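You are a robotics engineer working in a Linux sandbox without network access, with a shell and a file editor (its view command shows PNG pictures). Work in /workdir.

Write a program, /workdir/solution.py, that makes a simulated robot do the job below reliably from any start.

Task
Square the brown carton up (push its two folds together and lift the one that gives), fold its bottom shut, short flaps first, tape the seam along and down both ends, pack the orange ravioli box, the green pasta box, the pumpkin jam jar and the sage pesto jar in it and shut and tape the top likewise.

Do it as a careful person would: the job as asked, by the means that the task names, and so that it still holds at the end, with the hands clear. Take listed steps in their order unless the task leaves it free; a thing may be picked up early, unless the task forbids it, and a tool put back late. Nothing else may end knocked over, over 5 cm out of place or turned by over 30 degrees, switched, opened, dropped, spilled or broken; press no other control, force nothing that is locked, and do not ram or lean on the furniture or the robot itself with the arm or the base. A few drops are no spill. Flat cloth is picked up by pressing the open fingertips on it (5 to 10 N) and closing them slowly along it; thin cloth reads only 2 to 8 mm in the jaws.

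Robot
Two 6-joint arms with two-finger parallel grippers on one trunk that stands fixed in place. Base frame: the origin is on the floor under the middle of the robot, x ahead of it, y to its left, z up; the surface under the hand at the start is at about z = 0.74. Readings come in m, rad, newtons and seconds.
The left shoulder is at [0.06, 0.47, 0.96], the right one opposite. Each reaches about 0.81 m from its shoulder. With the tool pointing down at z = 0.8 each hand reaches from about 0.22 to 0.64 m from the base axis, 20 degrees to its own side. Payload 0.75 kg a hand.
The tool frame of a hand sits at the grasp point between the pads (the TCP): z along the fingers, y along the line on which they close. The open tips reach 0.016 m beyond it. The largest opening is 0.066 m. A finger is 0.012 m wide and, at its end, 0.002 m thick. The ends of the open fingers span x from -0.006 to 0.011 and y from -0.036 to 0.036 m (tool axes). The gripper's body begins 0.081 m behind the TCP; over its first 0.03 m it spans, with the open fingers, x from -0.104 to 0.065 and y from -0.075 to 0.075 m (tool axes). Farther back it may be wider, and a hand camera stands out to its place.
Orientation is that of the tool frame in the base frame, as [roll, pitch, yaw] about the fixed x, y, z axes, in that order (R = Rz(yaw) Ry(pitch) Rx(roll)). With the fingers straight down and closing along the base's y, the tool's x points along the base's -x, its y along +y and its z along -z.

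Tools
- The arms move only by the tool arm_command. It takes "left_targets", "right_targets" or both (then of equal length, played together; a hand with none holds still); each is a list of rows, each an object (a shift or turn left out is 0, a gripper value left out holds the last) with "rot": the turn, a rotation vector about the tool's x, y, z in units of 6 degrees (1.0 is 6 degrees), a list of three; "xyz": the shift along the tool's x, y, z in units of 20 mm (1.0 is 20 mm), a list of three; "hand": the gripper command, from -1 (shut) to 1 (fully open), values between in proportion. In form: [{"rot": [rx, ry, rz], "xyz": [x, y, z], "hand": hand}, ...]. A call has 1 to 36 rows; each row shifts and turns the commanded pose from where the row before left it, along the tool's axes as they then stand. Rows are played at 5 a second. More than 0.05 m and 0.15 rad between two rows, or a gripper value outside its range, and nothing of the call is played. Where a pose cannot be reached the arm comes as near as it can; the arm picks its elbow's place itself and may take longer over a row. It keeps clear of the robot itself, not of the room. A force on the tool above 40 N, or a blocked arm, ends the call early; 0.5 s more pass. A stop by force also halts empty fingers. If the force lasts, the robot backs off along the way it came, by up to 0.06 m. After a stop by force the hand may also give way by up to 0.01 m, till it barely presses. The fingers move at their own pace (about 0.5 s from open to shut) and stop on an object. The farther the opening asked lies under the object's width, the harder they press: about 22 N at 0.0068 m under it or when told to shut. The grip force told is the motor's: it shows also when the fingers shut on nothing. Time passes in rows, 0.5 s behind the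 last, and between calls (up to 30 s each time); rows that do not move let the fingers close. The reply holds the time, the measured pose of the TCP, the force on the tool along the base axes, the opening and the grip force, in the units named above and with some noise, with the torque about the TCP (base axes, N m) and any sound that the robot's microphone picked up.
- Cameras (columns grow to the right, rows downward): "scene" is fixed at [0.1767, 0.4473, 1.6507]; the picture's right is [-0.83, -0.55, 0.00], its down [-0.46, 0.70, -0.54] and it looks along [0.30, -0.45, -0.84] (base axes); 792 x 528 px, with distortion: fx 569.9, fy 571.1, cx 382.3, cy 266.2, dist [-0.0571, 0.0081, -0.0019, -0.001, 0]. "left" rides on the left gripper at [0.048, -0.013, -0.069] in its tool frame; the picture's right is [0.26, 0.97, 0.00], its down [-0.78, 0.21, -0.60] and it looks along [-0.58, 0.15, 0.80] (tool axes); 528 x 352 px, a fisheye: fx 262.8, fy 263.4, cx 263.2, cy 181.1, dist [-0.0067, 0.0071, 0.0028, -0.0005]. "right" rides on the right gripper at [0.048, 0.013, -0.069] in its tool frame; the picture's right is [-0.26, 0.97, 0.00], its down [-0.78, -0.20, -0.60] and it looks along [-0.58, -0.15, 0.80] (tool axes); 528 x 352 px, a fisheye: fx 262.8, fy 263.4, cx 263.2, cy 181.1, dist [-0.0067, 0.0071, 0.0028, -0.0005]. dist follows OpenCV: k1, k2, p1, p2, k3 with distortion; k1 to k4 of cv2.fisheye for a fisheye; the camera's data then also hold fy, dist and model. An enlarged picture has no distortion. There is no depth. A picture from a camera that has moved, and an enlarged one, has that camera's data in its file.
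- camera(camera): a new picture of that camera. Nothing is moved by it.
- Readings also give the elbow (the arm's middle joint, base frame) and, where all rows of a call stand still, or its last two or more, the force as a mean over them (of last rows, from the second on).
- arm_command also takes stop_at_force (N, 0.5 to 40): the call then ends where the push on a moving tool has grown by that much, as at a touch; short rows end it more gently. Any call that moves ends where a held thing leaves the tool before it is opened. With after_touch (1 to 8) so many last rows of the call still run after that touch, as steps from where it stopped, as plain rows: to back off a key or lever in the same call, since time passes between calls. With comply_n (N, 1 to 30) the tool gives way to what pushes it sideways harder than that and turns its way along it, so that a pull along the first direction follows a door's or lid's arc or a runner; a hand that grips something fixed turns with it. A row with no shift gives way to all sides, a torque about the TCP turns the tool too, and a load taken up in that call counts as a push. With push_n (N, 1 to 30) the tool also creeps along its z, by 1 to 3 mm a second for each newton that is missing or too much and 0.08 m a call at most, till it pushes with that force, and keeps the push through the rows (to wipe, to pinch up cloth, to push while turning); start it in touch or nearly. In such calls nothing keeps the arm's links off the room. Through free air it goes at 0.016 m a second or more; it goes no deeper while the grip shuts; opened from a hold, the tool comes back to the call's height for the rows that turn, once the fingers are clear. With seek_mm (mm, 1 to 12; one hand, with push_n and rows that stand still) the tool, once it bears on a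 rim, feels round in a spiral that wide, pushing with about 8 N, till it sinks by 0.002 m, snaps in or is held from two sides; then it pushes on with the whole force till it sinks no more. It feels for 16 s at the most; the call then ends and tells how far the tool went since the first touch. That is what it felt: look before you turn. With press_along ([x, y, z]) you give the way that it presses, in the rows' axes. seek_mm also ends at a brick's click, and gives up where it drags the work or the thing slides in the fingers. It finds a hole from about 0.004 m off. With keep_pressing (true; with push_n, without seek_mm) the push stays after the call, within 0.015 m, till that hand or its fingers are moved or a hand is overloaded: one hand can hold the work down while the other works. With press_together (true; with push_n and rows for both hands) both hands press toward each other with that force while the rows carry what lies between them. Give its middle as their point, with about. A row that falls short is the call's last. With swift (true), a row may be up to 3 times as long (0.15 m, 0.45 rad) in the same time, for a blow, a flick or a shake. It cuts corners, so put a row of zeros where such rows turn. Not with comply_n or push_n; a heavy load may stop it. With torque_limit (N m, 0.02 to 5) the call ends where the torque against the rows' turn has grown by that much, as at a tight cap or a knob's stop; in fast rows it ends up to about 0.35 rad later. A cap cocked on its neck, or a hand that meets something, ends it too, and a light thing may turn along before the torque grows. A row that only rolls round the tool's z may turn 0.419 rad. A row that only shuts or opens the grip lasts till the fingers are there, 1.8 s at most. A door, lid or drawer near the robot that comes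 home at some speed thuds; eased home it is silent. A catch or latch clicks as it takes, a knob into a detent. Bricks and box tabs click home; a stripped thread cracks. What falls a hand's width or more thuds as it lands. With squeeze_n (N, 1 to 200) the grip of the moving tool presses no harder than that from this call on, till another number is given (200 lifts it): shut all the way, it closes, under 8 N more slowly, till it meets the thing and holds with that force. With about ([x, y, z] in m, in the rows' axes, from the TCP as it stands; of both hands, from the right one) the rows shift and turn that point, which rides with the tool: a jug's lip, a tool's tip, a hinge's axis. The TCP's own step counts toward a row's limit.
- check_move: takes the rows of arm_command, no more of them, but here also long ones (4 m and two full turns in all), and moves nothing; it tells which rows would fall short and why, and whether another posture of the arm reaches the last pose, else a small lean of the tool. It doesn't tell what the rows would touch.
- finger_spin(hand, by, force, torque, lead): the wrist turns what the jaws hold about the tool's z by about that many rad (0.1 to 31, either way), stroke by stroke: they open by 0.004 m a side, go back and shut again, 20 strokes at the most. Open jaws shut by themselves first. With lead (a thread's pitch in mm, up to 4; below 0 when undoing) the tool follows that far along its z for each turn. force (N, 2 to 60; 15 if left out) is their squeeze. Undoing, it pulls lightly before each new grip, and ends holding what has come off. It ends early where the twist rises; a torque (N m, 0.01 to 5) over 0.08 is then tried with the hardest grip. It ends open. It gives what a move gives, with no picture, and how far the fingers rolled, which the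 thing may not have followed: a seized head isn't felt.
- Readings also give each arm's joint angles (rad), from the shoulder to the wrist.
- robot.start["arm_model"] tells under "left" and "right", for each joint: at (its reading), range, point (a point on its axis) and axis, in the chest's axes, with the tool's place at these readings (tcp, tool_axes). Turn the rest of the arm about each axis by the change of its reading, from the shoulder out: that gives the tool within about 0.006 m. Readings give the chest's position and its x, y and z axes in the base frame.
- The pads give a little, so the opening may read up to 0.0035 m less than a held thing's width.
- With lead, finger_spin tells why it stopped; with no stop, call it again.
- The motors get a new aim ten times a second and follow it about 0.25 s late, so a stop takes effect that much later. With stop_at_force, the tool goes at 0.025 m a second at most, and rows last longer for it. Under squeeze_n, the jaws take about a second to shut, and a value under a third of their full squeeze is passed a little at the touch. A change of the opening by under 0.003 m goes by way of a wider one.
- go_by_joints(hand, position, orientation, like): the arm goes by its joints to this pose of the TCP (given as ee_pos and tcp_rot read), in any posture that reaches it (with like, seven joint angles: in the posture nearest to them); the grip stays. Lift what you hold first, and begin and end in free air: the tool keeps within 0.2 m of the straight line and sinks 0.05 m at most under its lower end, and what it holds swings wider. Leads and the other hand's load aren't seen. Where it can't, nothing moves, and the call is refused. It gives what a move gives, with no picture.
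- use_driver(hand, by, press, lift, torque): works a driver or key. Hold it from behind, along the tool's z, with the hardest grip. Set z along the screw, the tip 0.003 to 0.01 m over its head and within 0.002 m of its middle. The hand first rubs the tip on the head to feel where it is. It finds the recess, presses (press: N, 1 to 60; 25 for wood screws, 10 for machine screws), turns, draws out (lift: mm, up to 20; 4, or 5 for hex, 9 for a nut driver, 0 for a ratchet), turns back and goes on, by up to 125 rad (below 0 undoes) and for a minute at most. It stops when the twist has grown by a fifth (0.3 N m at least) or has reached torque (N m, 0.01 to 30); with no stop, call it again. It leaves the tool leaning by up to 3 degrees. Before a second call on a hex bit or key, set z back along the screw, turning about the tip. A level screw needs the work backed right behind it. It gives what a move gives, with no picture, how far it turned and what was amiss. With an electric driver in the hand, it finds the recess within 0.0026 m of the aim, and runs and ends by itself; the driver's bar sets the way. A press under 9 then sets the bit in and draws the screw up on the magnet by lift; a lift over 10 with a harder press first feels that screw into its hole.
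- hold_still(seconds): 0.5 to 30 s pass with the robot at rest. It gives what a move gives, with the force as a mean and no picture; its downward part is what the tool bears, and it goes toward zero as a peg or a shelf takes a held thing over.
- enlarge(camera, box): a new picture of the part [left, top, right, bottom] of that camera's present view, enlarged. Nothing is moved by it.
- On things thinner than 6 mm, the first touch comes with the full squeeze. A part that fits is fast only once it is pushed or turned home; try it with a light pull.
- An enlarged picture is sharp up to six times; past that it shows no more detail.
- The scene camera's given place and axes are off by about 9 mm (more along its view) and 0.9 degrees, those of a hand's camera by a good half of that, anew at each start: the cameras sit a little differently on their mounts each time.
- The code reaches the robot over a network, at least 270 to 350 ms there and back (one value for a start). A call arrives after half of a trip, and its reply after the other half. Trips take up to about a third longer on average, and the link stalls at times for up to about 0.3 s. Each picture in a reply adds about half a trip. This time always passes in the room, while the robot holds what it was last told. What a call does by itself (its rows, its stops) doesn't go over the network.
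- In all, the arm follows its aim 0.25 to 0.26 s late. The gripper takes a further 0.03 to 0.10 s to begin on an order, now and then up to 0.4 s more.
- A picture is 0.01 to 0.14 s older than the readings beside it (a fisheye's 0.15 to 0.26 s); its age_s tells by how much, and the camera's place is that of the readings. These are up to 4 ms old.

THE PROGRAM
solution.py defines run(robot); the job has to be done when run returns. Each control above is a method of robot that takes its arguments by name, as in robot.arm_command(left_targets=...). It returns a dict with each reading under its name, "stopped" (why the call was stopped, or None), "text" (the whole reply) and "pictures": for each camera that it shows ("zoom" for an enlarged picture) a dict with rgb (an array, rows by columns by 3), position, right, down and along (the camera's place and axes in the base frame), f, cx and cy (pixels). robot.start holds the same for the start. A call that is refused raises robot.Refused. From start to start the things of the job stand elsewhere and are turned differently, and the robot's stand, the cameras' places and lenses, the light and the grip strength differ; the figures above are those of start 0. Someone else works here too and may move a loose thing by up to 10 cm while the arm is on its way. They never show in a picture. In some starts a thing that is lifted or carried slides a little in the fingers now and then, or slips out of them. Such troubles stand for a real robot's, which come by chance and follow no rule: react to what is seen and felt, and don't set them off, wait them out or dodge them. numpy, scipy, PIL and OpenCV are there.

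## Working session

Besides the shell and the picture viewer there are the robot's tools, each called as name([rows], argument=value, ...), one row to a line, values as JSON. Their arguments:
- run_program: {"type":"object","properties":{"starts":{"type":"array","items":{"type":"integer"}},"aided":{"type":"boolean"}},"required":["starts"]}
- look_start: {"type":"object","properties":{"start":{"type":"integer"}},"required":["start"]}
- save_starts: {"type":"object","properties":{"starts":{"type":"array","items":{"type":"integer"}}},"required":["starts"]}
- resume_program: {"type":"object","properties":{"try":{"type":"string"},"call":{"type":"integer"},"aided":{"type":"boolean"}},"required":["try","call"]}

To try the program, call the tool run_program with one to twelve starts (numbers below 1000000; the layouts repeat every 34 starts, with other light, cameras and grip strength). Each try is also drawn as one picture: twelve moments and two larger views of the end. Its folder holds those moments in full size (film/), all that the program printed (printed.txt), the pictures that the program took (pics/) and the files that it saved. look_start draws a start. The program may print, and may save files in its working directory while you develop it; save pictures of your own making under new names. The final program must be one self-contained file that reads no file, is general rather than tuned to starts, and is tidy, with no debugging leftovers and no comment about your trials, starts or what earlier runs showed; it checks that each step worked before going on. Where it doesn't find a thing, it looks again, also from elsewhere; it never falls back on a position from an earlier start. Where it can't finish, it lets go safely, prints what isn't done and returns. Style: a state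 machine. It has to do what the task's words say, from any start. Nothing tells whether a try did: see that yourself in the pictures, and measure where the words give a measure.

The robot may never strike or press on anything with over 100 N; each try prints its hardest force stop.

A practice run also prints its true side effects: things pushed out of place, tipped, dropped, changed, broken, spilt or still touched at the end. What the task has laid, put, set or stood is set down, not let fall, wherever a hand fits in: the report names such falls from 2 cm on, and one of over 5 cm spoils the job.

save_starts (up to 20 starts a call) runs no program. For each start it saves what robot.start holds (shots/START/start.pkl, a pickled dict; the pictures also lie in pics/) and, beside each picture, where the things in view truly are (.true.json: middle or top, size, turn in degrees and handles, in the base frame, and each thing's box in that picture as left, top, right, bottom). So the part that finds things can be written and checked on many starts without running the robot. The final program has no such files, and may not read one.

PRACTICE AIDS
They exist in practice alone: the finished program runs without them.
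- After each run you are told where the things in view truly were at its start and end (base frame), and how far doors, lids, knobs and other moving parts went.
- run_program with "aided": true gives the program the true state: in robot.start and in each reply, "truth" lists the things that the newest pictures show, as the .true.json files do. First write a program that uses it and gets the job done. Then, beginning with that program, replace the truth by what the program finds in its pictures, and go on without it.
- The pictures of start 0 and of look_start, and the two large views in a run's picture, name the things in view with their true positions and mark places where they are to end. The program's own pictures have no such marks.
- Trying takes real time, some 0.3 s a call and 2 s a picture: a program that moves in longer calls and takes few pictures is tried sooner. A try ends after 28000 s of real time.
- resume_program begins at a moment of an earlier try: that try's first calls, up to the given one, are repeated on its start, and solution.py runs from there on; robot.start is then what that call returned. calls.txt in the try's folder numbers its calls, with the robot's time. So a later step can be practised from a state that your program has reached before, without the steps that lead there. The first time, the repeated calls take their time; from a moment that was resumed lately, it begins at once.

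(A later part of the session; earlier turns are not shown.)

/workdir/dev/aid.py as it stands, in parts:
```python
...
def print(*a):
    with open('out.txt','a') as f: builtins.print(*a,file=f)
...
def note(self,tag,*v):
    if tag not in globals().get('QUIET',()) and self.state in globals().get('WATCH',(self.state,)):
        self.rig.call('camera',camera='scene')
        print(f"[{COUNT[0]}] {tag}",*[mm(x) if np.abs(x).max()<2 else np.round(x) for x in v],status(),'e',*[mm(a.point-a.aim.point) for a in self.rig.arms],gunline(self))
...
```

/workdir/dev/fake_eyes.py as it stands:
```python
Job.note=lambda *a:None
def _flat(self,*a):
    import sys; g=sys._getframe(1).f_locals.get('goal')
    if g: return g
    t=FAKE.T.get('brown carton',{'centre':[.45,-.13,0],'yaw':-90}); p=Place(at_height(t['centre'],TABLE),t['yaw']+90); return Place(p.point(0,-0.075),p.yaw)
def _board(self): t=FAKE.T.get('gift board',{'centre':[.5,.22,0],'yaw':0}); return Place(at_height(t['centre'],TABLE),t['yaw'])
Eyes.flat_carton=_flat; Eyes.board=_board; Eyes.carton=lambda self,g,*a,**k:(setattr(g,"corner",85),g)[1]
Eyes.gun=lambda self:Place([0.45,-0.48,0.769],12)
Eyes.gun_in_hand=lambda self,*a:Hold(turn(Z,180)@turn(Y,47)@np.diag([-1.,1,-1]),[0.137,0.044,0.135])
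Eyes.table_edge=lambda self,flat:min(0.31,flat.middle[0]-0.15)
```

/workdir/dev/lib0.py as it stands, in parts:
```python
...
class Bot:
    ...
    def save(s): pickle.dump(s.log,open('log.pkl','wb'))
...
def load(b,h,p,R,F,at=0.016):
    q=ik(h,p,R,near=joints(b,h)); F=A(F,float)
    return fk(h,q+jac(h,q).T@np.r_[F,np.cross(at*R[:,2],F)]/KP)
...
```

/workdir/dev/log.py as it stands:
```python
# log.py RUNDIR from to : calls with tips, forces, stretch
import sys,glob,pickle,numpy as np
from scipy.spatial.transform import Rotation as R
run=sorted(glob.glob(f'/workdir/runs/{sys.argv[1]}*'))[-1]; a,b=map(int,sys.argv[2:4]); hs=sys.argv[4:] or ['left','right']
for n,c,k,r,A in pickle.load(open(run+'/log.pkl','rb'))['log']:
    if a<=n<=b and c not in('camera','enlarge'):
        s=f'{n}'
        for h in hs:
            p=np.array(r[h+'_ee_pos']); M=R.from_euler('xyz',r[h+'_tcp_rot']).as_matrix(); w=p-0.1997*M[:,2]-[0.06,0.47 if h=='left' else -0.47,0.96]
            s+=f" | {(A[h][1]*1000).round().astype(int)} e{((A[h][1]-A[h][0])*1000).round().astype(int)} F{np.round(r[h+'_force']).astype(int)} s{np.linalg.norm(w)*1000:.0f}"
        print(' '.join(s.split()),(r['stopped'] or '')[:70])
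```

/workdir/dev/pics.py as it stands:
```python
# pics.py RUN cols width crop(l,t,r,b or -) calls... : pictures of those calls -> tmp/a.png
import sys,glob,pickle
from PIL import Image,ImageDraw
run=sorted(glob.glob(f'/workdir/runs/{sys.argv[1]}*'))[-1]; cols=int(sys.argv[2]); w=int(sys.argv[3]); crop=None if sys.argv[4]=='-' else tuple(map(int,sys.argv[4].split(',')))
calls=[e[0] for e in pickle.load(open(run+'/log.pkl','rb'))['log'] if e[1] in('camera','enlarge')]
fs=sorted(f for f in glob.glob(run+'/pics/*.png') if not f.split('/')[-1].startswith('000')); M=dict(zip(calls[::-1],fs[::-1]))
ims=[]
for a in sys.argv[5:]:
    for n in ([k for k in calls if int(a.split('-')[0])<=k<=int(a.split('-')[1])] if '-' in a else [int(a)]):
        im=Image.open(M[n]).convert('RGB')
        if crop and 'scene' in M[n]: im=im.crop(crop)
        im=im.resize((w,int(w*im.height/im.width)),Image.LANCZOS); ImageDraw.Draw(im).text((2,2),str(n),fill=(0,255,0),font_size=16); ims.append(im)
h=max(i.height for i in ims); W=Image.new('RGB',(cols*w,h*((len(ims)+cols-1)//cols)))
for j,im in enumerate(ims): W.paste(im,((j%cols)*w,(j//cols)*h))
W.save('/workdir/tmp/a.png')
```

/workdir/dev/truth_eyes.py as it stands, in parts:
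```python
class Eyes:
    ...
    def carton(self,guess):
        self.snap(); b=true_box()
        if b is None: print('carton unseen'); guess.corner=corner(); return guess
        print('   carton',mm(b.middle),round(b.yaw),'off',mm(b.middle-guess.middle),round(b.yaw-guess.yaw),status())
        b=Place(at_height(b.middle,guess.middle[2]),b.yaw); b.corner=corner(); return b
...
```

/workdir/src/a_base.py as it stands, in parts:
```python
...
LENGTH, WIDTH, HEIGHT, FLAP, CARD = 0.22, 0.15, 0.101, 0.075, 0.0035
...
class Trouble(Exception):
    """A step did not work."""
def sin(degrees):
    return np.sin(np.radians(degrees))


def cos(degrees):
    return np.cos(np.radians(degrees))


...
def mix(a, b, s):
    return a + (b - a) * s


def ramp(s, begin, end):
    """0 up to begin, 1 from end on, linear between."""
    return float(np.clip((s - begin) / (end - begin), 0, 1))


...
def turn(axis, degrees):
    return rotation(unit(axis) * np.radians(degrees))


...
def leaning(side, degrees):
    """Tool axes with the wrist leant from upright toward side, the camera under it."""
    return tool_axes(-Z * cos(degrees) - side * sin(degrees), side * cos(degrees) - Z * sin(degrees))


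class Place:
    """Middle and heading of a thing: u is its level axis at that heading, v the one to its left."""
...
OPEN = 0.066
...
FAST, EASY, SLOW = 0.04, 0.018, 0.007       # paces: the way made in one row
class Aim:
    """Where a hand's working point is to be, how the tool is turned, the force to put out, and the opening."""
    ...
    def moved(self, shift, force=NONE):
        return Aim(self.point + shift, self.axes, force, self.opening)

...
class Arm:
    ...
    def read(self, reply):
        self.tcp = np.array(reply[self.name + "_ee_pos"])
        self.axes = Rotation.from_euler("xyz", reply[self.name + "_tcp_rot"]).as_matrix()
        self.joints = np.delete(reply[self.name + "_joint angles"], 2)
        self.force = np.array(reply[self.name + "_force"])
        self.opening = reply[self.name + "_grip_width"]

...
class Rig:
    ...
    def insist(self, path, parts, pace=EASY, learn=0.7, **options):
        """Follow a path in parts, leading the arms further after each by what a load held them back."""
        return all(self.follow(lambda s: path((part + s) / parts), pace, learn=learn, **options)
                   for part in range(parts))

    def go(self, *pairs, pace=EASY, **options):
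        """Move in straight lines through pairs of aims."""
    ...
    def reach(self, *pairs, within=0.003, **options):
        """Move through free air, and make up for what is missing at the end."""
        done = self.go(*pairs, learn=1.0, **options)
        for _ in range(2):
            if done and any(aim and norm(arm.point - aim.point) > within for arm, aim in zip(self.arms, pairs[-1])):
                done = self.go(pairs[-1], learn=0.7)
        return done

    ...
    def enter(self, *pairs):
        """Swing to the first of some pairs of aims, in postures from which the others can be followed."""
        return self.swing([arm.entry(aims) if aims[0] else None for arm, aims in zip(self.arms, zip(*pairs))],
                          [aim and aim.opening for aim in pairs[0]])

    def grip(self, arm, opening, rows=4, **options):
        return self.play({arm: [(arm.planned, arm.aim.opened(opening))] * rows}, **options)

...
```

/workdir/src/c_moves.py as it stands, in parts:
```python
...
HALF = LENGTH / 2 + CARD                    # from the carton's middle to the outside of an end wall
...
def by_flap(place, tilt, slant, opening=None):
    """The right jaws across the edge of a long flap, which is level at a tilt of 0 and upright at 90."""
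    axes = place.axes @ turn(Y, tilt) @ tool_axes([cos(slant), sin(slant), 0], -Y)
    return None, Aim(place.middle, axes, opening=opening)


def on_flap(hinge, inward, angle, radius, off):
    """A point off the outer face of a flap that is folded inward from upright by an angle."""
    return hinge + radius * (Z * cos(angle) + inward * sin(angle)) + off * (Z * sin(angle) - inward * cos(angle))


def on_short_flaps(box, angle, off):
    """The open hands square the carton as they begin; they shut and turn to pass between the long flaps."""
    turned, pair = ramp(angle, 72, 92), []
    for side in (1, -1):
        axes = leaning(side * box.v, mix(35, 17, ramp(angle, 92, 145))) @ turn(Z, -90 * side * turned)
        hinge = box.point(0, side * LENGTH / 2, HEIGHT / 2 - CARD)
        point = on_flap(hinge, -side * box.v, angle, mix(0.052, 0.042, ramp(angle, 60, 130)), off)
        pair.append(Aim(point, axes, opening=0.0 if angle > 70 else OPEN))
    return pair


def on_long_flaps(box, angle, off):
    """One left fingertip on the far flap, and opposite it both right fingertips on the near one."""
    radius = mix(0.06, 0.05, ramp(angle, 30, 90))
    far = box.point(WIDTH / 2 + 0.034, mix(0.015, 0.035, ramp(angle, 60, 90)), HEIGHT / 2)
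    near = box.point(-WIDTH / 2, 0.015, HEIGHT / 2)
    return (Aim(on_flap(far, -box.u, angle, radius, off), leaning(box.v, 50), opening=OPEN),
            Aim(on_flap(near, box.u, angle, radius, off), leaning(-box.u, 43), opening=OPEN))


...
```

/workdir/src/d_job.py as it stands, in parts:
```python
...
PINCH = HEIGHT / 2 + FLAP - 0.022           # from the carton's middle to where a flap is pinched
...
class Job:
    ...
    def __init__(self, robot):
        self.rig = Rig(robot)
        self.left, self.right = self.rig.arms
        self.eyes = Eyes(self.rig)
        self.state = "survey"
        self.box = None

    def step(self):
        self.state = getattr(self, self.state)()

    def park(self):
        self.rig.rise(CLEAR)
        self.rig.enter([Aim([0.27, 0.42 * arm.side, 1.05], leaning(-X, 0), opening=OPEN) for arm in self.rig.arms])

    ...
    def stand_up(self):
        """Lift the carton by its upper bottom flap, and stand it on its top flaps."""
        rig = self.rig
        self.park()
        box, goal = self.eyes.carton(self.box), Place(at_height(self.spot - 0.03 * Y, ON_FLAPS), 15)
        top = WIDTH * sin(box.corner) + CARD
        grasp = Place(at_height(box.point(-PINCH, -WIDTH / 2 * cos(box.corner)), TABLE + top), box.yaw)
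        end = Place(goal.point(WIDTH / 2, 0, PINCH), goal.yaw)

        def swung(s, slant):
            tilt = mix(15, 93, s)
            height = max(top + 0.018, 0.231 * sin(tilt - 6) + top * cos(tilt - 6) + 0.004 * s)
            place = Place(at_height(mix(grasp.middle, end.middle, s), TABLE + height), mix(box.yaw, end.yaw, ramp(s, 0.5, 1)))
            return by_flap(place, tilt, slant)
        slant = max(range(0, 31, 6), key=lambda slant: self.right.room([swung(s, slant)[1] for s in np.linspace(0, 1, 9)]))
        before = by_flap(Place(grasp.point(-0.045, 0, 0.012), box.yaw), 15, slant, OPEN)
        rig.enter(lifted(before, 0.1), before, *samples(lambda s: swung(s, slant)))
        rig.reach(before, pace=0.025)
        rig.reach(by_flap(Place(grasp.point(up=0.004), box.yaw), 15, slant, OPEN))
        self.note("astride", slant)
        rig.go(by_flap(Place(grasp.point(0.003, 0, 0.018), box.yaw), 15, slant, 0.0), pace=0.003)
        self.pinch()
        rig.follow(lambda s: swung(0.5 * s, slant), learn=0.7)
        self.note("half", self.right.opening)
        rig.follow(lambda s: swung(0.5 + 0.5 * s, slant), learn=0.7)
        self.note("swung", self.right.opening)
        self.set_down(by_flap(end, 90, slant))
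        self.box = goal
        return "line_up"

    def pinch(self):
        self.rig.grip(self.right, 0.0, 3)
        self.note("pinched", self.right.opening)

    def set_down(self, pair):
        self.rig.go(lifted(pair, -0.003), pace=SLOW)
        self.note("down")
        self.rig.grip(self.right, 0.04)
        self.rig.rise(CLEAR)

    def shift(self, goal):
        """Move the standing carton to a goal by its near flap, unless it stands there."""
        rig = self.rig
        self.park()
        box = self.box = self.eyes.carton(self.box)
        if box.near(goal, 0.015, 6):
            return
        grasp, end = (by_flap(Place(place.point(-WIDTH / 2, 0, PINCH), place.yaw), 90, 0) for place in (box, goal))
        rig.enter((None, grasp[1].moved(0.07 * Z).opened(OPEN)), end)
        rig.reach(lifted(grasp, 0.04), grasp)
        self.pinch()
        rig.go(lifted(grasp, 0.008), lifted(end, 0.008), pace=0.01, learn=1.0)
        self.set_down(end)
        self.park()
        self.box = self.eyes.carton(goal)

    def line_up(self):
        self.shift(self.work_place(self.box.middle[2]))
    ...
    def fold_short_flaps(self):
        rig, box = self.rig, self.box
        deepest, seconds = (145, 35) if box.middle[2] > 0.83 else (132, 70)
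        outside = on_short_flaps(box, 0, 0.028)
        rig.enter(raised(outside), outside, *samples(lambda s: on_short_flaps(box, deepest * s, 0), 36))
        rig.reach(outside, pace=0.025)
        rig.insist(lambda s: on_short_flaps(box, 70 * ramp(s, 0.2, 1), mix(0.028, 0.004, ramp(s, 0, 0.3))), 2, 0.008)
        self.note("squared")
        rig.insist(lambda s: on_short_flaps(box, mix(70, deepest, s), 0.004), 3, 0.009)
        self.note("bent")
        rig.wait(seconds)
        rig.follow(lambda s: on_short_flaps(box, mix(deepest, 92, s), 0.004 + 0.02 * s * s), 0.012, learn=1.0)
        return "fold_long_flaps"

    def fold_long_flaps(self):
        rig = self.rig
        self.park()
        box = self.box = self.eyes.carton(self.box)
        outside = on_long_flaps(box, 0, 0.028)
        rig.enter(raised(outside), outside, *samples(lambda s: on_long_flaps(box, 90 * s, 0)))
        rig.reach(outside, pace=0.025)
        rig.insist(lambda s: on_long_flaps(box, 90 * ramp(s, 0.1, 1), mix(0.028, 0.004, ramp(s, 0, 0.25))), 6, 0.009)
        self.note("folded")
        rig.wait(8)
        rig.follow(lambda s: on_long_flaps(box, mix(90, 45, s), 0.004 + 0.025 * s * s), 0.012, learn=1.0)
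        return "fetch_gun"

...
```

```bash
cd /workdir && python3 - <<'E'
import re
p='src/c_moves.py'; s=open(p).read()
a=s.index('def on_short_flaps'); b=s.index('def on_long_flaps')
s=s[:a]+'''def on_short_flaps(box, angle, off):
    """The shut fingers on both short flaps, turned so that they pass between the long ones."""
    pair = []
    for side in (1, -1):
        axes = leaning(side * box.v, mix(32, 17, ramp(angle, 80, 145))) @ turn(Z, -90 * side)
        hinge = box.point(0, side * LENGTH / 2, HEIGHT / 2 - CARD)
        pair.append(Aim(on_flap(hinge, -side * box.v, angle, 0.044, off), axes, opening=0.0))
    return pair


def on_near_corner(far, corner, gap=0.0):
    """The shut left fingertips on the left wall, near the corner that is opposite the middle of the far wall."""
    point = far.point(-0.13 * sin(corner), 0.13 * cos(corner) + HALF + gap, 0.025)
    return Aim(point, leaning(far.v, 42), opening=0.0), None


'''+s[b:]
open(p,'w').write(s)
p='src/d_job.py'; s=open(p).read()
s=s.replace('''        self.box = goal
        return "line_up"
''','''        self.box = goal
        return "true_up"

    def true_up(self):
        """Hold the far flap and push the near wall along, a little past square, for the corners spring back."""
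        rig = self.rig
        self.park()
        box = self.box = self.eyes.carton(self.box)
        if box.corner > 87:
            return "line_up"
        self.retry("square", 3)
        far = Place(box.point(WIDTH / 2 * sin(box.corner), -WIDTH / 2 * cos(box.corner)), box.yaw)
        grasp = by_flap(Place(far.point(0, -0.04, PINCH), far.yaw), 90, 0, OPEN)[1]
        beside = on_near_corner(far, box.corner, 0.03)[0]
        rig.enter((beside.moved(0.14 * Z + 0.02 * far.v), grasp.moved(0.07 * Z)), (beside, grasp))
        rig.reach((beside, grasp.moved(0.04 * Z)), (beside, grasp), pace=0.025)
        self.pinch()
        rig.insist(lambda s: on_near_corner(far, mix(box.corner - 10, 101, s)), 2, SLOW)
        self.note("pushed")
        rig.go(on_near_corner(far, 80, 0.02), pace=SLOW)
        self.note("left off")
        rig.grip(self.right, 0.04)
        self.box = Place(far.point(-WIDTH / 2), far.yaw)
        return "true_up"

    def retry(self, what, limit):
        self.tries[what] = self.tries.get(what, 0) + 1
        if self.tries[what] > limit:
            raise Trouble(f"no success with: {what}")
''')
s=s.replace('''        self.box = None

    def step''','''        self.box = None
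        self.tries = {}

    def step''')
s=s.replace('''        rig.insist(lambda s: on_short_flaps(box, 70 * ramp(s, 0.2, 1), mix(0.028, 0.004, ramp(s, 0, 0.3))), 2, 0.008)
        self.note("squared")
        rig.insist(lambda s: on_short_flaps(box, mix(70, deepest, s), 0.004), 3, 0.009)
        self.note("bent")
''','''        rig.insist(lambda s: on_short_flaps(box, 70 * ramp(s, 0.2, 1), mix(0.028, 0.004, ramp(s, 0, 0.3))), 2, 0.008)
        self.note("squared")
        if not rig.insist(lambda s: on_short_flaps(box, mix(70, deepest, s), 0.004), 3, 0.009):
            self.note("jam")
            raise Trouble("short flaps jam")
        self.note("bent")
''')
s=s.replace('''        rig.insist(lambda s: on_long_flaps(box, 90 * ramp(s, 0.1, 1), mix(0.028, 0.004, ramp(s, 0, 0.25))), 6, 0.009)
        self.note("folded")
''','''        if not rig.insist(lambda s: on_long_flaps(box, 90 * ramp(s, 0.1, 1), mix(0.028, 0.004, ramp(s, 0, 0.25))), 6, 0.009):
            self.note("jam")
            raise Trouble("long flaps jam")
        self.note("folded")
''')
open(p,'w').write(s)
E
./mk -t -r 040_start30 line_up -j true_up -s fetch_gun && python3 dev/fake.py -r
```

```text
resume runs/040_start30 call 67
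Still running in the background as job /tmp/bash_jobs.1000/8887fbd418bb (pid 5965).
```

```bash
kill -- -$(cat /tmp/bash_jobs.1000/8887fbd418bb/pid); cd /workdir && sed -i 's/setattr(g,"corner",85)/setattr(g,"corner",(80 if not hasattr(self,"k") else 90) if __import__("sys")._getframe(1).f_code.co_name=="true_up" else 85),setattr(self,"k",1) if __import__("sys")._getframe(1).f_code.co_name=="true_up" else 0/; s/,g)\[1\]/,g)[-1]/' dev/fake_eyes.py && sed -i 's/^os.chdir(.\/workdir\/tmp.)/os.chdir("\/workdir\/tmp"); import signal; signal.alarm(100)/' dev/fake.py && timeout 60 python3 dev/fake.py -r
```

```text
FAKE -r done 131 s 42 calls == fold_long_flaps done [112] 131s  | ? tNone
```

resume_program(try="runs/040_start30", call=67, aided=true)

```text
start 30: the program ran to its end; ended at 349 s after 58 calls; force stops 0; side effects: none; picture: runs/041_start30/film.png
truly, at the start (base frame, m): brown carton middle [0.455, -0.104, 0.742], turned -124.0 degrees; orange ravioli box middle [0.312, 0.244, 0.768], turned 70.0 degrees; brown carton inside top [0.418, -0.079, 0.818], turned -124.0 degrees; green pasta box middle [0.402, 0.211, 0.768], turned 70.0 degrees; pumpkin jam jar middle [0.484, 0.131, 0.772], turned 70.0 degrees; sage pesto jar middle [0.517, 0.221, 0.772], turned 70.0 degrees; gift board middle [0.411, 0.208, 0.744], turned 70.0 degrees; brown carton back bottom flap middle [0.298, -0.18, 0.751], turned to 0.0 degrees (shut 90.0, open 0.0); brown carton front bottom flap middle [0.381, -0.055, 0.742], turned to 0.0 degrees (shut 90.0, open 0.0); brown carton left bottom flap middle [0.404, -0.028, 0.748], turned to 0.0 degrees (shut 90.0, open 0.0); brown carton right bottom flap middle [0.282, -0.211, 0.744], turned to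 -0.0 degrees (shut 90.0, open 0.0); brown carton back wall middle [0.372, -0.229, 0.751], turned to 178.0 degrees (shut 90.0, open 0.0); brown carton left wall middle [0.474, -0.075, 0.748], turned to 2.0 degrees (shut 90.0, open 0.0); brown carton right wall middle [0.352, -0.258, 0.744], turned to 2.0 degrees (shut 90.0, open 0.0); brown carton back top flap middle [0.446, -0.278, 0.751], turned to 0.0 degrees (shut 90.0, open 0.0); brown carton front top flap middle [0.529, -0.153, 0.742], turned to 0.0 degrees (shut 90.0, open 0.0)
truly, at the end (base frame, m): brown carton middle [0.323, -0.189, 0.866], turned -46.0 degrees; orange ravioli box middle [0.312, 0.244, 0.768], turned 70.0 degrees; green pasta box middle [0.402, 0.211, 0.768], turned 70.0 degrees; pumpkin jam jar middle [0.484, 0.131, 0.772], turned 70.0 degrees; sage pesto jar middle [0.517, 0.221, 0.772], turned 70.0 degrees; brown carton front bottom flap middle [0.344, -0.167, 0.94], turned to 52.9 degrees (shut 90.0, open 0.0); brown carton back bottom flap middle [0.412, -0.104, 0.94], turned to 52.9 degrees (shut 90.0, open 0.0); brown carton back wall middle [0.434, -0.083, 0.866], turned to 90.9 degrees (shut 90.0, open 0.0); brown carton left bottom flap middle [0.326, -0.083, 0.915], turned to 87.8 degrees (shut 90.0, open 0.0); brown carton right bottom flap middle [0.43, -0.188, 0.915], turned to 87.8 degrees (shut 90.0, open 0.0); brown carton left wall middle [0.3, -0.056, 0.866], turned to 89.1 degrees (shut 90.0, open 0.0); brown carton right wall middle [0.457, -0.216, 0.866], turned to 89.1 degrees (shut 90.0, open 0.0); brown carton back top flap middle [0.434, -0.083, 0.778], turned to -0.3 degrees (shut 90.0, open 0.0); brown carton front top flap middle [0.323, -0.188, 0.778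], turned to 1.6 degrees (shut 90.0, open 0.0); brown carton left top flap middle [0.3, -0.056, 0.782], turned to 0.0 degrees (shut 90.0, open 0.0); brown carton right top flap middle [0.457, -0.216, 0.782], turned to -0.0 degrees (shut 90.0, open 0.0)
truly, parts that move: brown carton back bottom flap turns from 90 (shut) to 0 (open) degrees: 0 at the start, -6.3 to 90.3 on the way, 52.9 at the end; brown carton front bottom flap turns from 90 (shut) to 0 (open) degrees: 0 at the start, -2 to 90.3 on the way, 52.9 at the end; brown carton left bottom flap turns from 90 (shut) to 0 (open) degrees: 0 at the start, 0 to 140.2 on the way, 87.8 at the end; brown carton right bottom flap turns from 90 (shut) to 0 (open) degrees: -0 at the start, -0 to 136.5 on the way, 87.8 at the end; brown carton back wall turns from 90 (shut) to 0 (open) degrees: 178 at the start, 45 to 178 on the way, 90.9 at the end; brown carton left wall turns from 90 (shut) to 0 (open) degrees: 2 at the start, 2 to 135 on the way, 89.1 at the end; brown carton right wall turns from 90 (shut) to 0 (open) degrees: 2 at the start, 2 to 135 on the way, 89.1 at the end; brown carton back top flap turns from 90 (shut) to 0 (open) degrees: 0 at the start, -0.3 to 2.5 on the way, -0.3 at the end
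```

```bash
cd /workdir && ./o 041 . 30
```

```text
--- runs/041_start30
 carton [376 -148 866] 17 off [-4 11 1] 2 | [376 -148 866] 17 t90
[75] pinched 3 lw=78 | [373 -152 867] 18 t90 e [-1 1 -3] [-1 -1 1] 
[78] pushed lw=100 | [382 -180 868] 19 t89 e [-2 -1 0] [0 -2 2] 
[80] left off lw=94 | [379 -172 868] 19 t89 e [3 -2 -1] [0 -2 3] 
== true_up done [81] 234s lw=94 | [379 -172 868] 19 t89
 carton [380 -172 866] 19 off [2 -9 1] 2 | [380 -172 866] 19 t90
== true_up done [84] 239s | [380 -172 866] 19 t90
 carton [381 -172 866] 19 off [1 0 1] 0 lw=93 | [381 -172 866] 19 t90
[90] pinched 2 lw=92 | [381 -172 866] 20 t90 e [-5 2 3] [-1 0 -2] 
[93] down lw=84 | [387 -136 866] 46 t90 e [-5 2 2] [1 1 2] 
 carton [386 -136 866] 46 off [6 -6 1] 1 lw=84 | [386 -136 866] 46 t90
== line_up done [97] 262s lw=84 | [386 -136 866] 46 t90
[103] squared bbf=-2 fbf=-2 lbf=66 lw=86 rbf=65 | [387 -138 866] 46 t90 e [-1 -1 5] [3 -5 2] 
[107] bent lbf=140 lw=88 rbf=136 | [387 -136 866] 46 t90 e [6 -1 2] [-5 4 1] 
== fold_short_flaps done [110] 316s lbf=140 lw=88 rbf=136 | [387 -136 866] 46 t90
 carton [384 -134 866] 46 off [-3 1 1] -1 lbf=85 lw=88 rbf=82 | [384 -134 866] 46 t90
[123] folded bbf=90 btf=2 fbf=90 lbf=90 lw=89 rbf=90 | [381 -133 866] 44 t90 e [-5 -6 8] [0 4 8] 
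== fold_long_flaps done [125] 349s bbf=90 btf=2 fbf=90 lbf=90 lw=89 rbf=90 | [381 -133 866] 44 t90
```

```bash
cd /workdir && ./mk -t -r 041_start30 fetch_gun -s return_gun && timeout 60 python3 dev/fake.py -r
```

```text
resume runs/041_start30 call 125
FAKE -r done 82 s 32 calls == cut done [157] 82s  | ? tNone
```

resume_program(try="runs/041_start30", call=125, aided=true)

```text
start 30: the program ran to its end; ended at 441 s after 49 calls; force stops 0; side effects: pc carton back bottom is still touched; pc gun is still touched; picture: runs/042_start30/film.png
truly, at the start (base frame, m): brown carton middle [0.455, -0.104, 0.742], turned -124.0 degrees; orange ravioli box middle [0.312, 0.244, 0.768], turned 70.0 degrees; brown carton inside top [0.418, -0.079, 0.818], turned -124.0 degrees; green pasta box middle [0.402, 0.211, 0.768], turned 70.0 degrees; pumpkin jam jar middle [0.484, 0.131, 0.772], turned 70.0 degrees; sage pesto jar middle [0.517, 0.221, 0.772], turned 70.0 degrees; gift board middle [0.411, 0.208, 0.744], turned 70.0 degrees; brown carton back bottom flap middle [0.298, -0.18, 0.751], turned to 0.0 degrees (shut 90.0, open 0.0); brown carton front bottom flap middle [0.381, -0.055, 0.742], turned to 0.0 degrees (shut 90.0, open 0.0); brown carton left bottom flap middle [0.404, -0.028, 0.748], turned to 0.0 degrees (shut 90.0, open 0.0); brown carton right bottom flap middle [0.282, -0.211, 0.744], turned to -0.0 degrees (shut 90.0, open 0.0); brown carton back wall middle [0.372, -0.229, 0.751], turned to 178.0 degrees (shut 90.0, open 0.0); brown carton left wall middle [0.474, -0.075, 0.748], turned to 2.0 degrees (shut 90.0, open 0.0); brown carton right wall middle [0.352, -0.258, 0.744], turned to 2.0 degrees (shut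 90.0, open 0.0); brown carton back top flap middle [0.446, -0.278, 0.751], turned to 0.0 degrees (shut 90.0, open 0.0); brown carton front top flap middle [0.529, -0.153, 0.742], turned to 0.0 degrees (shut 90.0, open 0.0)
truly, at the end (base frame, m): brown carton middle [0.322, -0.187, 0.866], turned -49.0 degrees; orange ravioli box middle [0.312, 0.244, 0.768], turned 70.0 degrees; brown carton inside top [0.379, -0.136, 0.911], turned -49.0 degrees; green pasta box middle [0.402, 0.211, 0.768], turned 70.0 degrees; pumpkin jam jar middle [0.484, 0.131, 0.772], turned 70.0 degrees; sage pesto jar middle [0.517, 0.221, 0.772], turned 70.0 degrees; brown carton back bottom flap middle [0.409, -0.11, 0.917], turned to 90.3 degrees (shut 90.0, open 0.0); brown carton left bottom flap middle [0.331, -0.08, 0.913], turned to 90.0 degrees (shut 90.0, open 0.0); brown carton back wall middle [0.437, -0.085, 0.866], turned to 90.1 degrees (shut 90.0, open 0.0); red tape gun middle [0.268, -0.025, 1.023], turned -36.0 degrees; brown carton front bottom flap middle [0.351, -0.161, 0.917], turned to 90.0 degrees (shut 90.0, open 0.0); brown carton left wall middle [0.306, -0.052, 0.866], turned to 89.9 degrees (shut 90.0, open 0.0); brown carton right bottom flap middle [0.428, -0.191, 0.913], turned to 90.0 degrees (shut 90.0, open 0.0); brown carton back top flap middle [0.436, -0.086, 0.778], turned to 2.5 degrees (shut 90.0, open 0.0); brown carton right wall middle [0.454, -0.219, 0.866], turned to 89.9 degrees (shut 90.0, open 0.0); brown carton left top flap middle [0.306, -0.052, 0.781], turned to 0.0 degrees (shut 90.0, open 0.0)
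truly, parts that move: brown carton back bottom flap turns from 90 (shut) to 0 (open) degrees: 0 at the start, -1.7 to 90.3 on the way, 90.3 at the end; brown carton front bottom flap turns from 90 (shut) to 0 (open) degrees: 0 at the start, -2 to 90.3 on the way, 90 at the end; brown carton left bottom flap turns from 90 (shut) to 0 (open) degrees: 0 at the start, 0 to 140.2 on the way, 90 at the end; brown carton right bottom flap turns from 90 (shut) to 0 (open) degrees: -0 at the start, -0 to 136.5 on the way, 90 at the end; brown carton back wall turns from 90 (shut) to 0 (open) degrees: 178 at the start, 80.4 to 178 on the way, 90.1 at the end; brown carton left wall turns from 90 (shut) to 0 (open) degrees: 2 at the start, 2 to 99.6 on the way, 89.9 at the end; brown carton right wall turns from 90 (shut) to 0 (open) degrees: 2 at the start, 2 to 99.6 on the way, 89.9 at the end; brown carton back top flap turns from 90 (shut) to 0 (open) degrees: 0 at the start, -0.3 to 3 on the way, 2.5 at the end
```

```bash
cd /workdir && ./o 042 . 30 210; python3 - <<'E'
import pickle
for n,c,k,r,A in pickle.load(open('/workdir/runs/042_start30/log.pkl','rb'))['log']:
    h=[l for l in r['text'].splitlines() if l.startswith('heard')]
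    if h: print(n,h[0][:150])
E
```

```text
--- runs/042_start30
 carton [378 -136 866] 44 off [-6 -2 1] -1 bbf=53 fbf=53 ftf=2 lbf=88 lw=89 rbf=88 | [378 -136 866] 44 t90
[135] gun up 21 fbf=53 ftf=2 | ? t90 e [-3 0 3] [-2 -7 -4] 
== fetch_gun done [135] 369s fbf=53 ftf=2 | ? t90
== hold_flaps done [143] 384s fbf=53 ftf=2 | ? t90
 hold [132 29 146]
 hold [137 32 142]
[151] on wall bbf=90 btf=2 fbf=90 lbf=90 lw=89 rbf=90 | [381 -132 867] 44 t90 e [2 1 4] [-15 4 3] roller [-9 -125 -60] slip [0 -13 3]
 ! 152 ['heard: rip, rip'] 
[153] on top bbf=90 btf=2 fbf=90 lbf=90 lw=89 rbf=90 | [382 -131 866] 44 t90 e [3 2 4] [-16 6 5] roller [-11 -82 13] slip [2 -1 3]
 ! 154 ['heard: snap'] 
== tape_start done [154] 408s bbf=90 btf=2 fbf=90 lbf=90 lw=89 rbf=90 | [382 -131 866] 44 t90
[156] left off bbf=90 fbf=90 lbf=90 lw=89 rbf=90 | [374 -130 866] 40 t90 e [-1 3 -18] [-11 2 5] roller [-7 -10 13] slip [2 -2 3]
== hold_beside done [160] 419s bbf=90 fbf=90 lbf=90 lw=89 rbf=90 | [374 -130 866] 40 t90
 ! 161 ['heard: rip, snap, rip'] 
[162] at end bbf=90 btf=3 fbf=90 lbf=90 lw=89 rbf=90 | [374 -130 866] 40 t90 e [-2 -1 3] [-23 33 -9] roller [-5 131 2] slip [3 -6 3]
[164] round bbf=90 btf=3 fbf=90 lbf=90 lw=89 rbf=90 | [374 -130 866] 40 t90 e [-3 -1 3] [-11 21 -5] roller [-5 148 -22] slip [3 -3 4]
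[166] down bbf=90 btf=3 fbf=90 lbf=90 lw=89 rbf=90 | [374 -130 866] 40 t90 e [-3 0 3] [-1 -2 1] roller [-17 129 -74] slip [4 19 -2]
== tape_end done [166] 430s bbf=90 btf=3 fbf=90 lbf=90 lw=89 rbf=90 | [374 -130 866] 40 t90
[168] rake 40 bbf=90 btf=2 fbf=90 lbf=90 lw=89 rbf=90 | [374 -130 866] 40 t90 e [-4 0 3] [-7 2 2] roller [-27 141 -71] slip [9 21 -9]
[170] rake 28 bbf=90 btf=3 fbf=90 lbf=90 lw=89 rbf=90 | [379 -134 866] 41 t90 e [-4 0 3] [-7 1 11] roller [-25 150 -58] slip [7 23 -9]
[172] rake 16 bbf=90 btf=2 fbf=90 lbf=90 lw=90 rbf=90 | [380 -136 866] 42 t90 e [-4 -1 3] [-5 3 21] roller [-24 154 -44] slip [9 23 -11]
[174] away bbf=90 btf=2 fbf=90 lbf=90 lw=90 rbf=90 | [380 -136 866] 42 t90 e [-4 -1 3] [0 5 13] roller [-11 185 -43] slip [3 16 -1]
== cut done [174] 441s bbf=90 btf=2 fbf=90 lbf=90 lw=90 rbf=90 | [380 -136 866] 42 t90
152 heard: rip, rip
154 heard: snap
161 heard: rip, snap, rip
```

View /workdir/runs/042_start30/film.png

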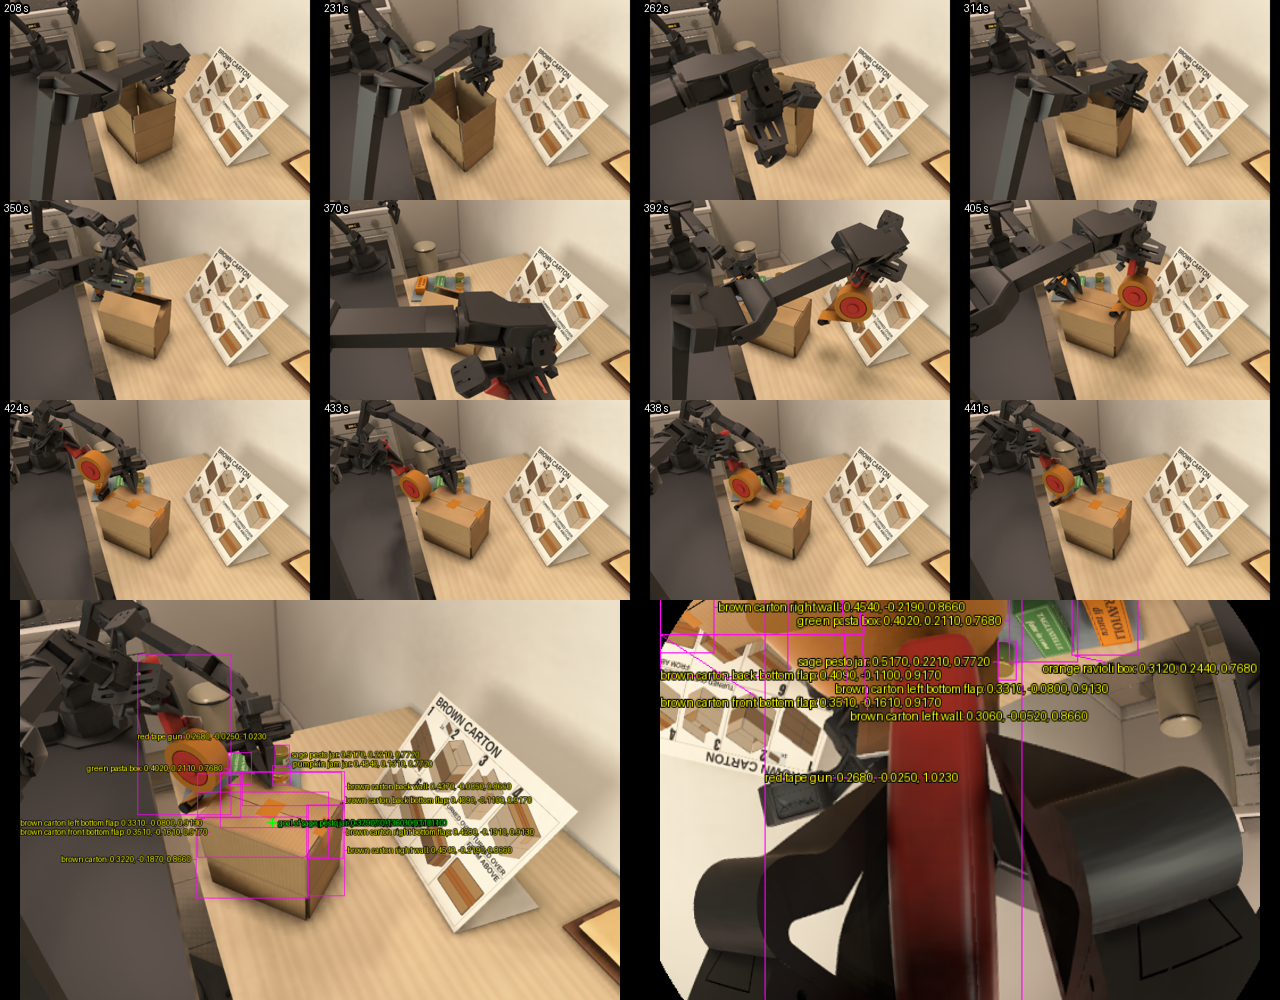

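```bash
cd /workdir && python3 dev/pics.py 042 3 430 160,100,520,420 151 153 156 162 164 174; python3 dev/log.py 042 150 174 right
```

```text
150 | [ 452 -221 868] e[-15 4 3] F[16 -1 -4] s479 
152 | [ 429 -198 936] e[-16 6 5] F[10 3 5] s484 
154 | [ 372 -138 936] e[-13 5 5] F[6 5 3] s464 
155 | [ 374 -141 936] e[-11 2 5] F[4 4 1] s464 
157 | [ 374 -141 936] e[-11 2 5] F[4 3 0] s464 
158 | [ 374 -142 936] e[-11 2 5] F[ 3 2 -1] s464 
159 | [ 374 -142 936] e[-12 1 5] F[ 4 2 -1] s464 
160 | [ 374 -142 936] e[-11 1 5] F[ 2 2 -2] s464 
161 | [282 -28 922] e[-23 33 -9] F[ 1 -13 -8] s535 
163 | [271 -17 900] e[-11 21 -5] F[-1 2 0] s558 
165 | [289 -49 861] e[-1 -2 1] F[-4 4 1] s537 
167 | [283 -45 862] e[-7 2 2] F[-6 20 1] s513 
169 | [284 -45 871] e[-7 1 11] F[-8 17 6] s488 
171 | [285 -43 880] e[-5 3 21] F[-7 17 12] s463 
173 | [263 -13 882] e[ 0 5 13] F[ -1 -12 -9] s487 
```

View /workdir/tmp/a.png

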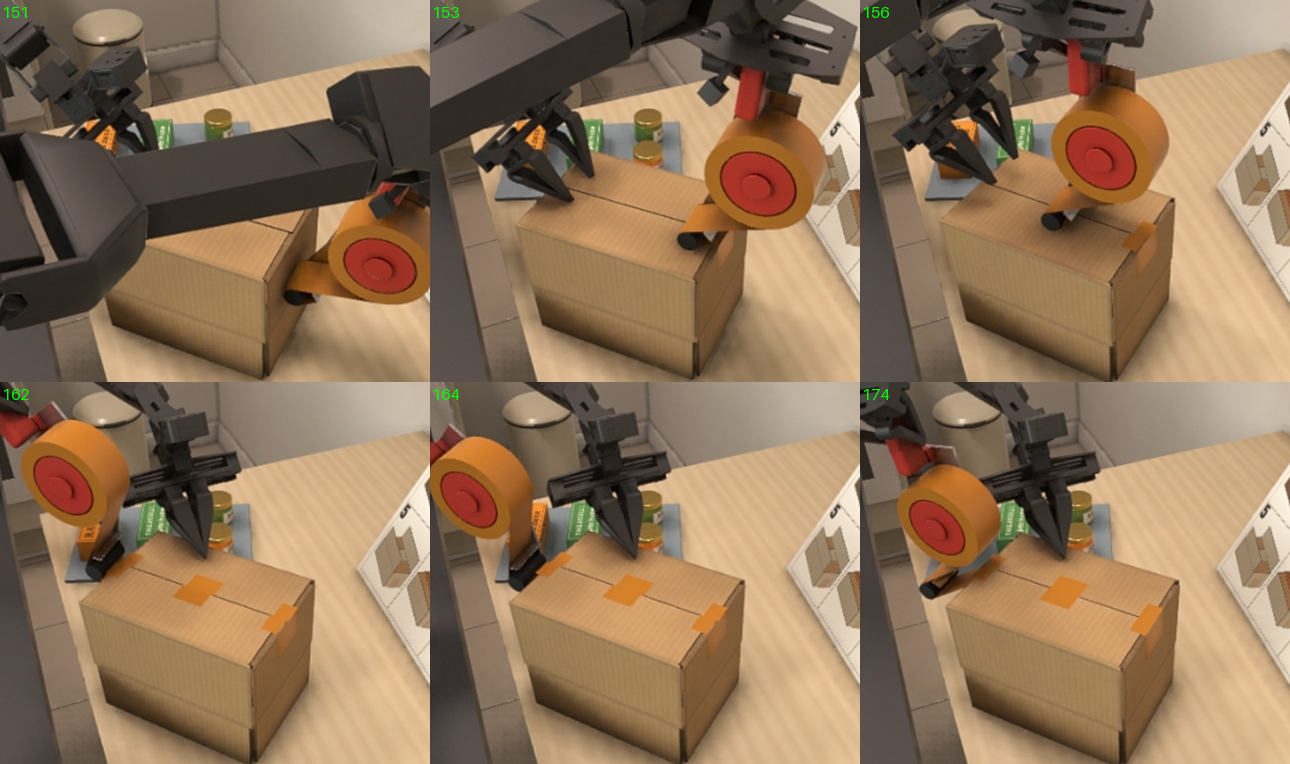

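```bash
cd /workdir && cat dev/e21.py dev/gun.py; ls runs/035_start14/pics | tail -5; tail -12 runs/035_start14/printed.txt | cut -c1-220
```

```text
def main(b):
    b.pic('scene'); c,t=box(b); c[2]=0.92; O=np.zeros(3); u=np.cross(t,Z)
    HOLD['G'],HOLD['r']=gunfit(b,'start')
    def st(tag):
        b.pic('scene'); gunfit(b,tag); k,v=box(b); r=roller(b)-k; print('   F',b.last['right_force'],'box',mm(k),round(np.degrees(np.arctan2(-v[0],v[1]))),'rel',mm([r@np.cross(v,Z),r@v,r[2]-0.054]))
    st('0'); d=rot(Z,50)@u; R=lean(-d,50,d); P=c+u*0.055+t*0.02
    b.go('left',tip(P+Z*0.06,R),R,g=-1); servo(b,'left',tip(P+Z*0.015,R)); e=b.cmd['left'][0]-b.pose('left')[0]
    p,Q=load(b,'left',tip(P,R),R,-Z*14); b.go('left',p+e*A([1,1,0]),Q,step=0.006); b.show('hold',['left']); b.pic('left')
    r=roller(b); s0=(r-c)@t
    gpath(b,[(c+t*s0+Z*0.012,0,t*3-Z*6),(c+t*0.06+Z*0.012,20,t*6-Z*6)],t,8); st('roll')
    gpath(b,[(c+t*0.06+Z*0.012,20,t*6-Z*6),(c+t*0.105+Z*0.012,45,t*6-Z*6)],t,8); st('roll'); b.pic('left')
    gpath(b,[(c+t*0.105+Z*0.012,45,t*6-Z*6),(c+t*0.135+Z*0.012,50,t*6),(c+t*0.135-Z*0.015,55,t*3-Z*4)],t,6); st('corner')
    gpath(b,[(c+t*0.135-Z*0.015,55,t*3-Z*4),(c+t*0.1255-Z*0.015,55,-t*6-Z*4),(c+t*0.1255-Z*0.06,55,-t*6-Z*6)],t,8); st('down'); b.pic('left')
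    for h0,h1 in((55,40),(40,28),(28,18)):
        gpath(b,[(c+t*0.1255-Z*0.06,h0,-t*6-Z*6),(c+t*0.1255-Z*0.06,h1,-t*6-Z*6)],t,5); st(f'tilt {h1}')
    gpath(b,[(c+t*0.1255-Z*0.06,18,-t*6-Z*6),(c+t*0.18-Z*0.06,18,O)],t,8); st('away')
    b.rel('left',Z*0.06,step=0.015); b.go('left',c+t*0.12+u*0.16+Z*0.07,lean(-u,40,u)); brief(b,'left off'); b.pic('left')
HOLD['G']=rz(np.pi)@ry(np.radians(47))@np.diag([-1.,1,-1]); HOLD['r']=A([0.137,0.044,0.135])
def gunfit(b,tag=''):
    g=b.truth.get('red tape gun')
    if not g: print(tag,'gun unseen'); return HOLD.get('G'),HOLD.get('r')
    p,R=b.pose('right'); c=R.T@(A(g['centre'])-p); hd=R.T@(A(g['handles'][0])-p); d=unit(c-hd)
    be=np.arctan2(d[2],d[0]); G=rz(np.pi)@ry(be)@np.diag([-1.,1,-1]); tw=np.arcsin(d@G[:,1])-np.arctan2(0.0167,0.0893); G=G@rz(tw)
    r=(c+hd)/2+G@(A([0.1415,-0.0505,0])-A([-0.0446,-0.0083,0]))
    print(f'[{b.n}] {tag} gun beta {np.degrees(be):.1f} twist {np.degrees(tw):.1f} grip',mm(G.T@-c),'roller in hand',mm(r),'world',mm(p+R@r)); return G,r
def gun_at(b,c,t,ha,F=(0,0,0)):
    p,R=gunpose(c,t,-ha); F=A(F,float)
    q=ik('right',p,R,near=joints(b,'right'))
    return fk('right',q+jac('right',q).T@np.r_[F,np.cross(A(c)-p,F)]/KP)
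def gpath(b,pts,t,n):
    out=[]
    for (c0,h0,F0),(c1,h1,F1) in zip(pts,pts[1:]):
        for s in np.arange(1,n+1)/n: out.append((*gun_at(b,c0+(c1-c0)*s,t,h0+(h1-h0)*s,F0+(F1-F0)*s),None))
    return b.play({'right':out})
def pickgun(b):
    g=b.seen.get('red tape gun',{'centre':[0.453,-0.438,0.769],'yaw':9}); Rg=rot(Z,g['yaw']); p=A(g['centre'])+Rg@A([-0.05,-0.0167,0]); p[2]=0.768; R=down(g['yaw']+180)
    q=ik('right',p+Z*0.22,R)[0]; q[5]=np.clip(q[5],-3.0,3.0); print(q); R=fk('right',q)[1]
    b.play({'right':jpath(b,'right',q,g=0.4,turn=0.14)})
    servo(b,'right',p+Z*0.05,R); servo(b,'right',p,R,step=0.015); b.hand('right',-1,n=5)
    b.rel('right',[0,0,0.24],step=0.02); b.call('hold_still',seconds=1); b.pic('scene'); return gunfit(b,'lifted')
208_left.png
209_zoom.json
209_zoom.png
210_right.json
210_right.png
   F [11.6, 3.1, 1.1] box [ 380 -140  866]
[156] down gun beta 46.1 twist -8.2 grip [-64 -22 -11] roller in hand [144  57 134] world [ 399 -203  939]
   F [9.9, 3.0, 8.5] box [ 380 -140  866]
  NOTE 158 ['heard: rip']
[159] roll gun beta 45.0 twist -6.8 grip [-67 -27 -13] roller in hand [152  49 133] world [ 378 -169  937]
   F [-2.2, -4.1, -1.4] box [ 380 -141  866]
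  NOTE 161 ['heard: rip, rip']
[162] roll gun beta 44.9 twist -6.3 grip [-67 -29 -13] roller in hand [153  45 134] world [ 355 -130  937]
   F [-2.8, -5.9, -1.8] box [ 380 -141  866]
[164] :  bbf=86 bw=90 fbf=90 ftf=12 lbf=90 lw=90 rbf=90 rw=90 | ([0.379, -0.141, 0.91], -60.0) 89
  NOTE 165 ['heard: rip']
[167] left off:  bbf=86 bw=90 fbf=90 ftf=4 lbf=90 lw=90 rbf=90 rw=90 | ([0.356, -0.125, 0.911], -63.0) 90
```

```bash
cd /workdir && python3 - <<'E'
from PIL import Image
import glob,pickle
run='runs/042_start30'
calls=[e[0] for e in pickle.load(open(run+'/log.pkl','rb'))['log'] if e[1] in('camera','enlarge')]
fs=sorted(f for f in glob.glob(run+'/pics/*.png') if not f.split('/')[-1].startswith('000')); M=dict(zip(calls[::-1],fs[::-1]))
W=Image.new('RGB',(1200,400))
for j,(n,b) in enumerate(((151,(380,290,480,390)),(153,(350,240,450,340)),(156,(290,220,390,320)))):
    W.paste(Image.open(M[n]).crop(b).resize((400,400),Image.BICUBIC),(400*j,0))
W.save('tmp/a.png')
E
```

```text
(no output)
```

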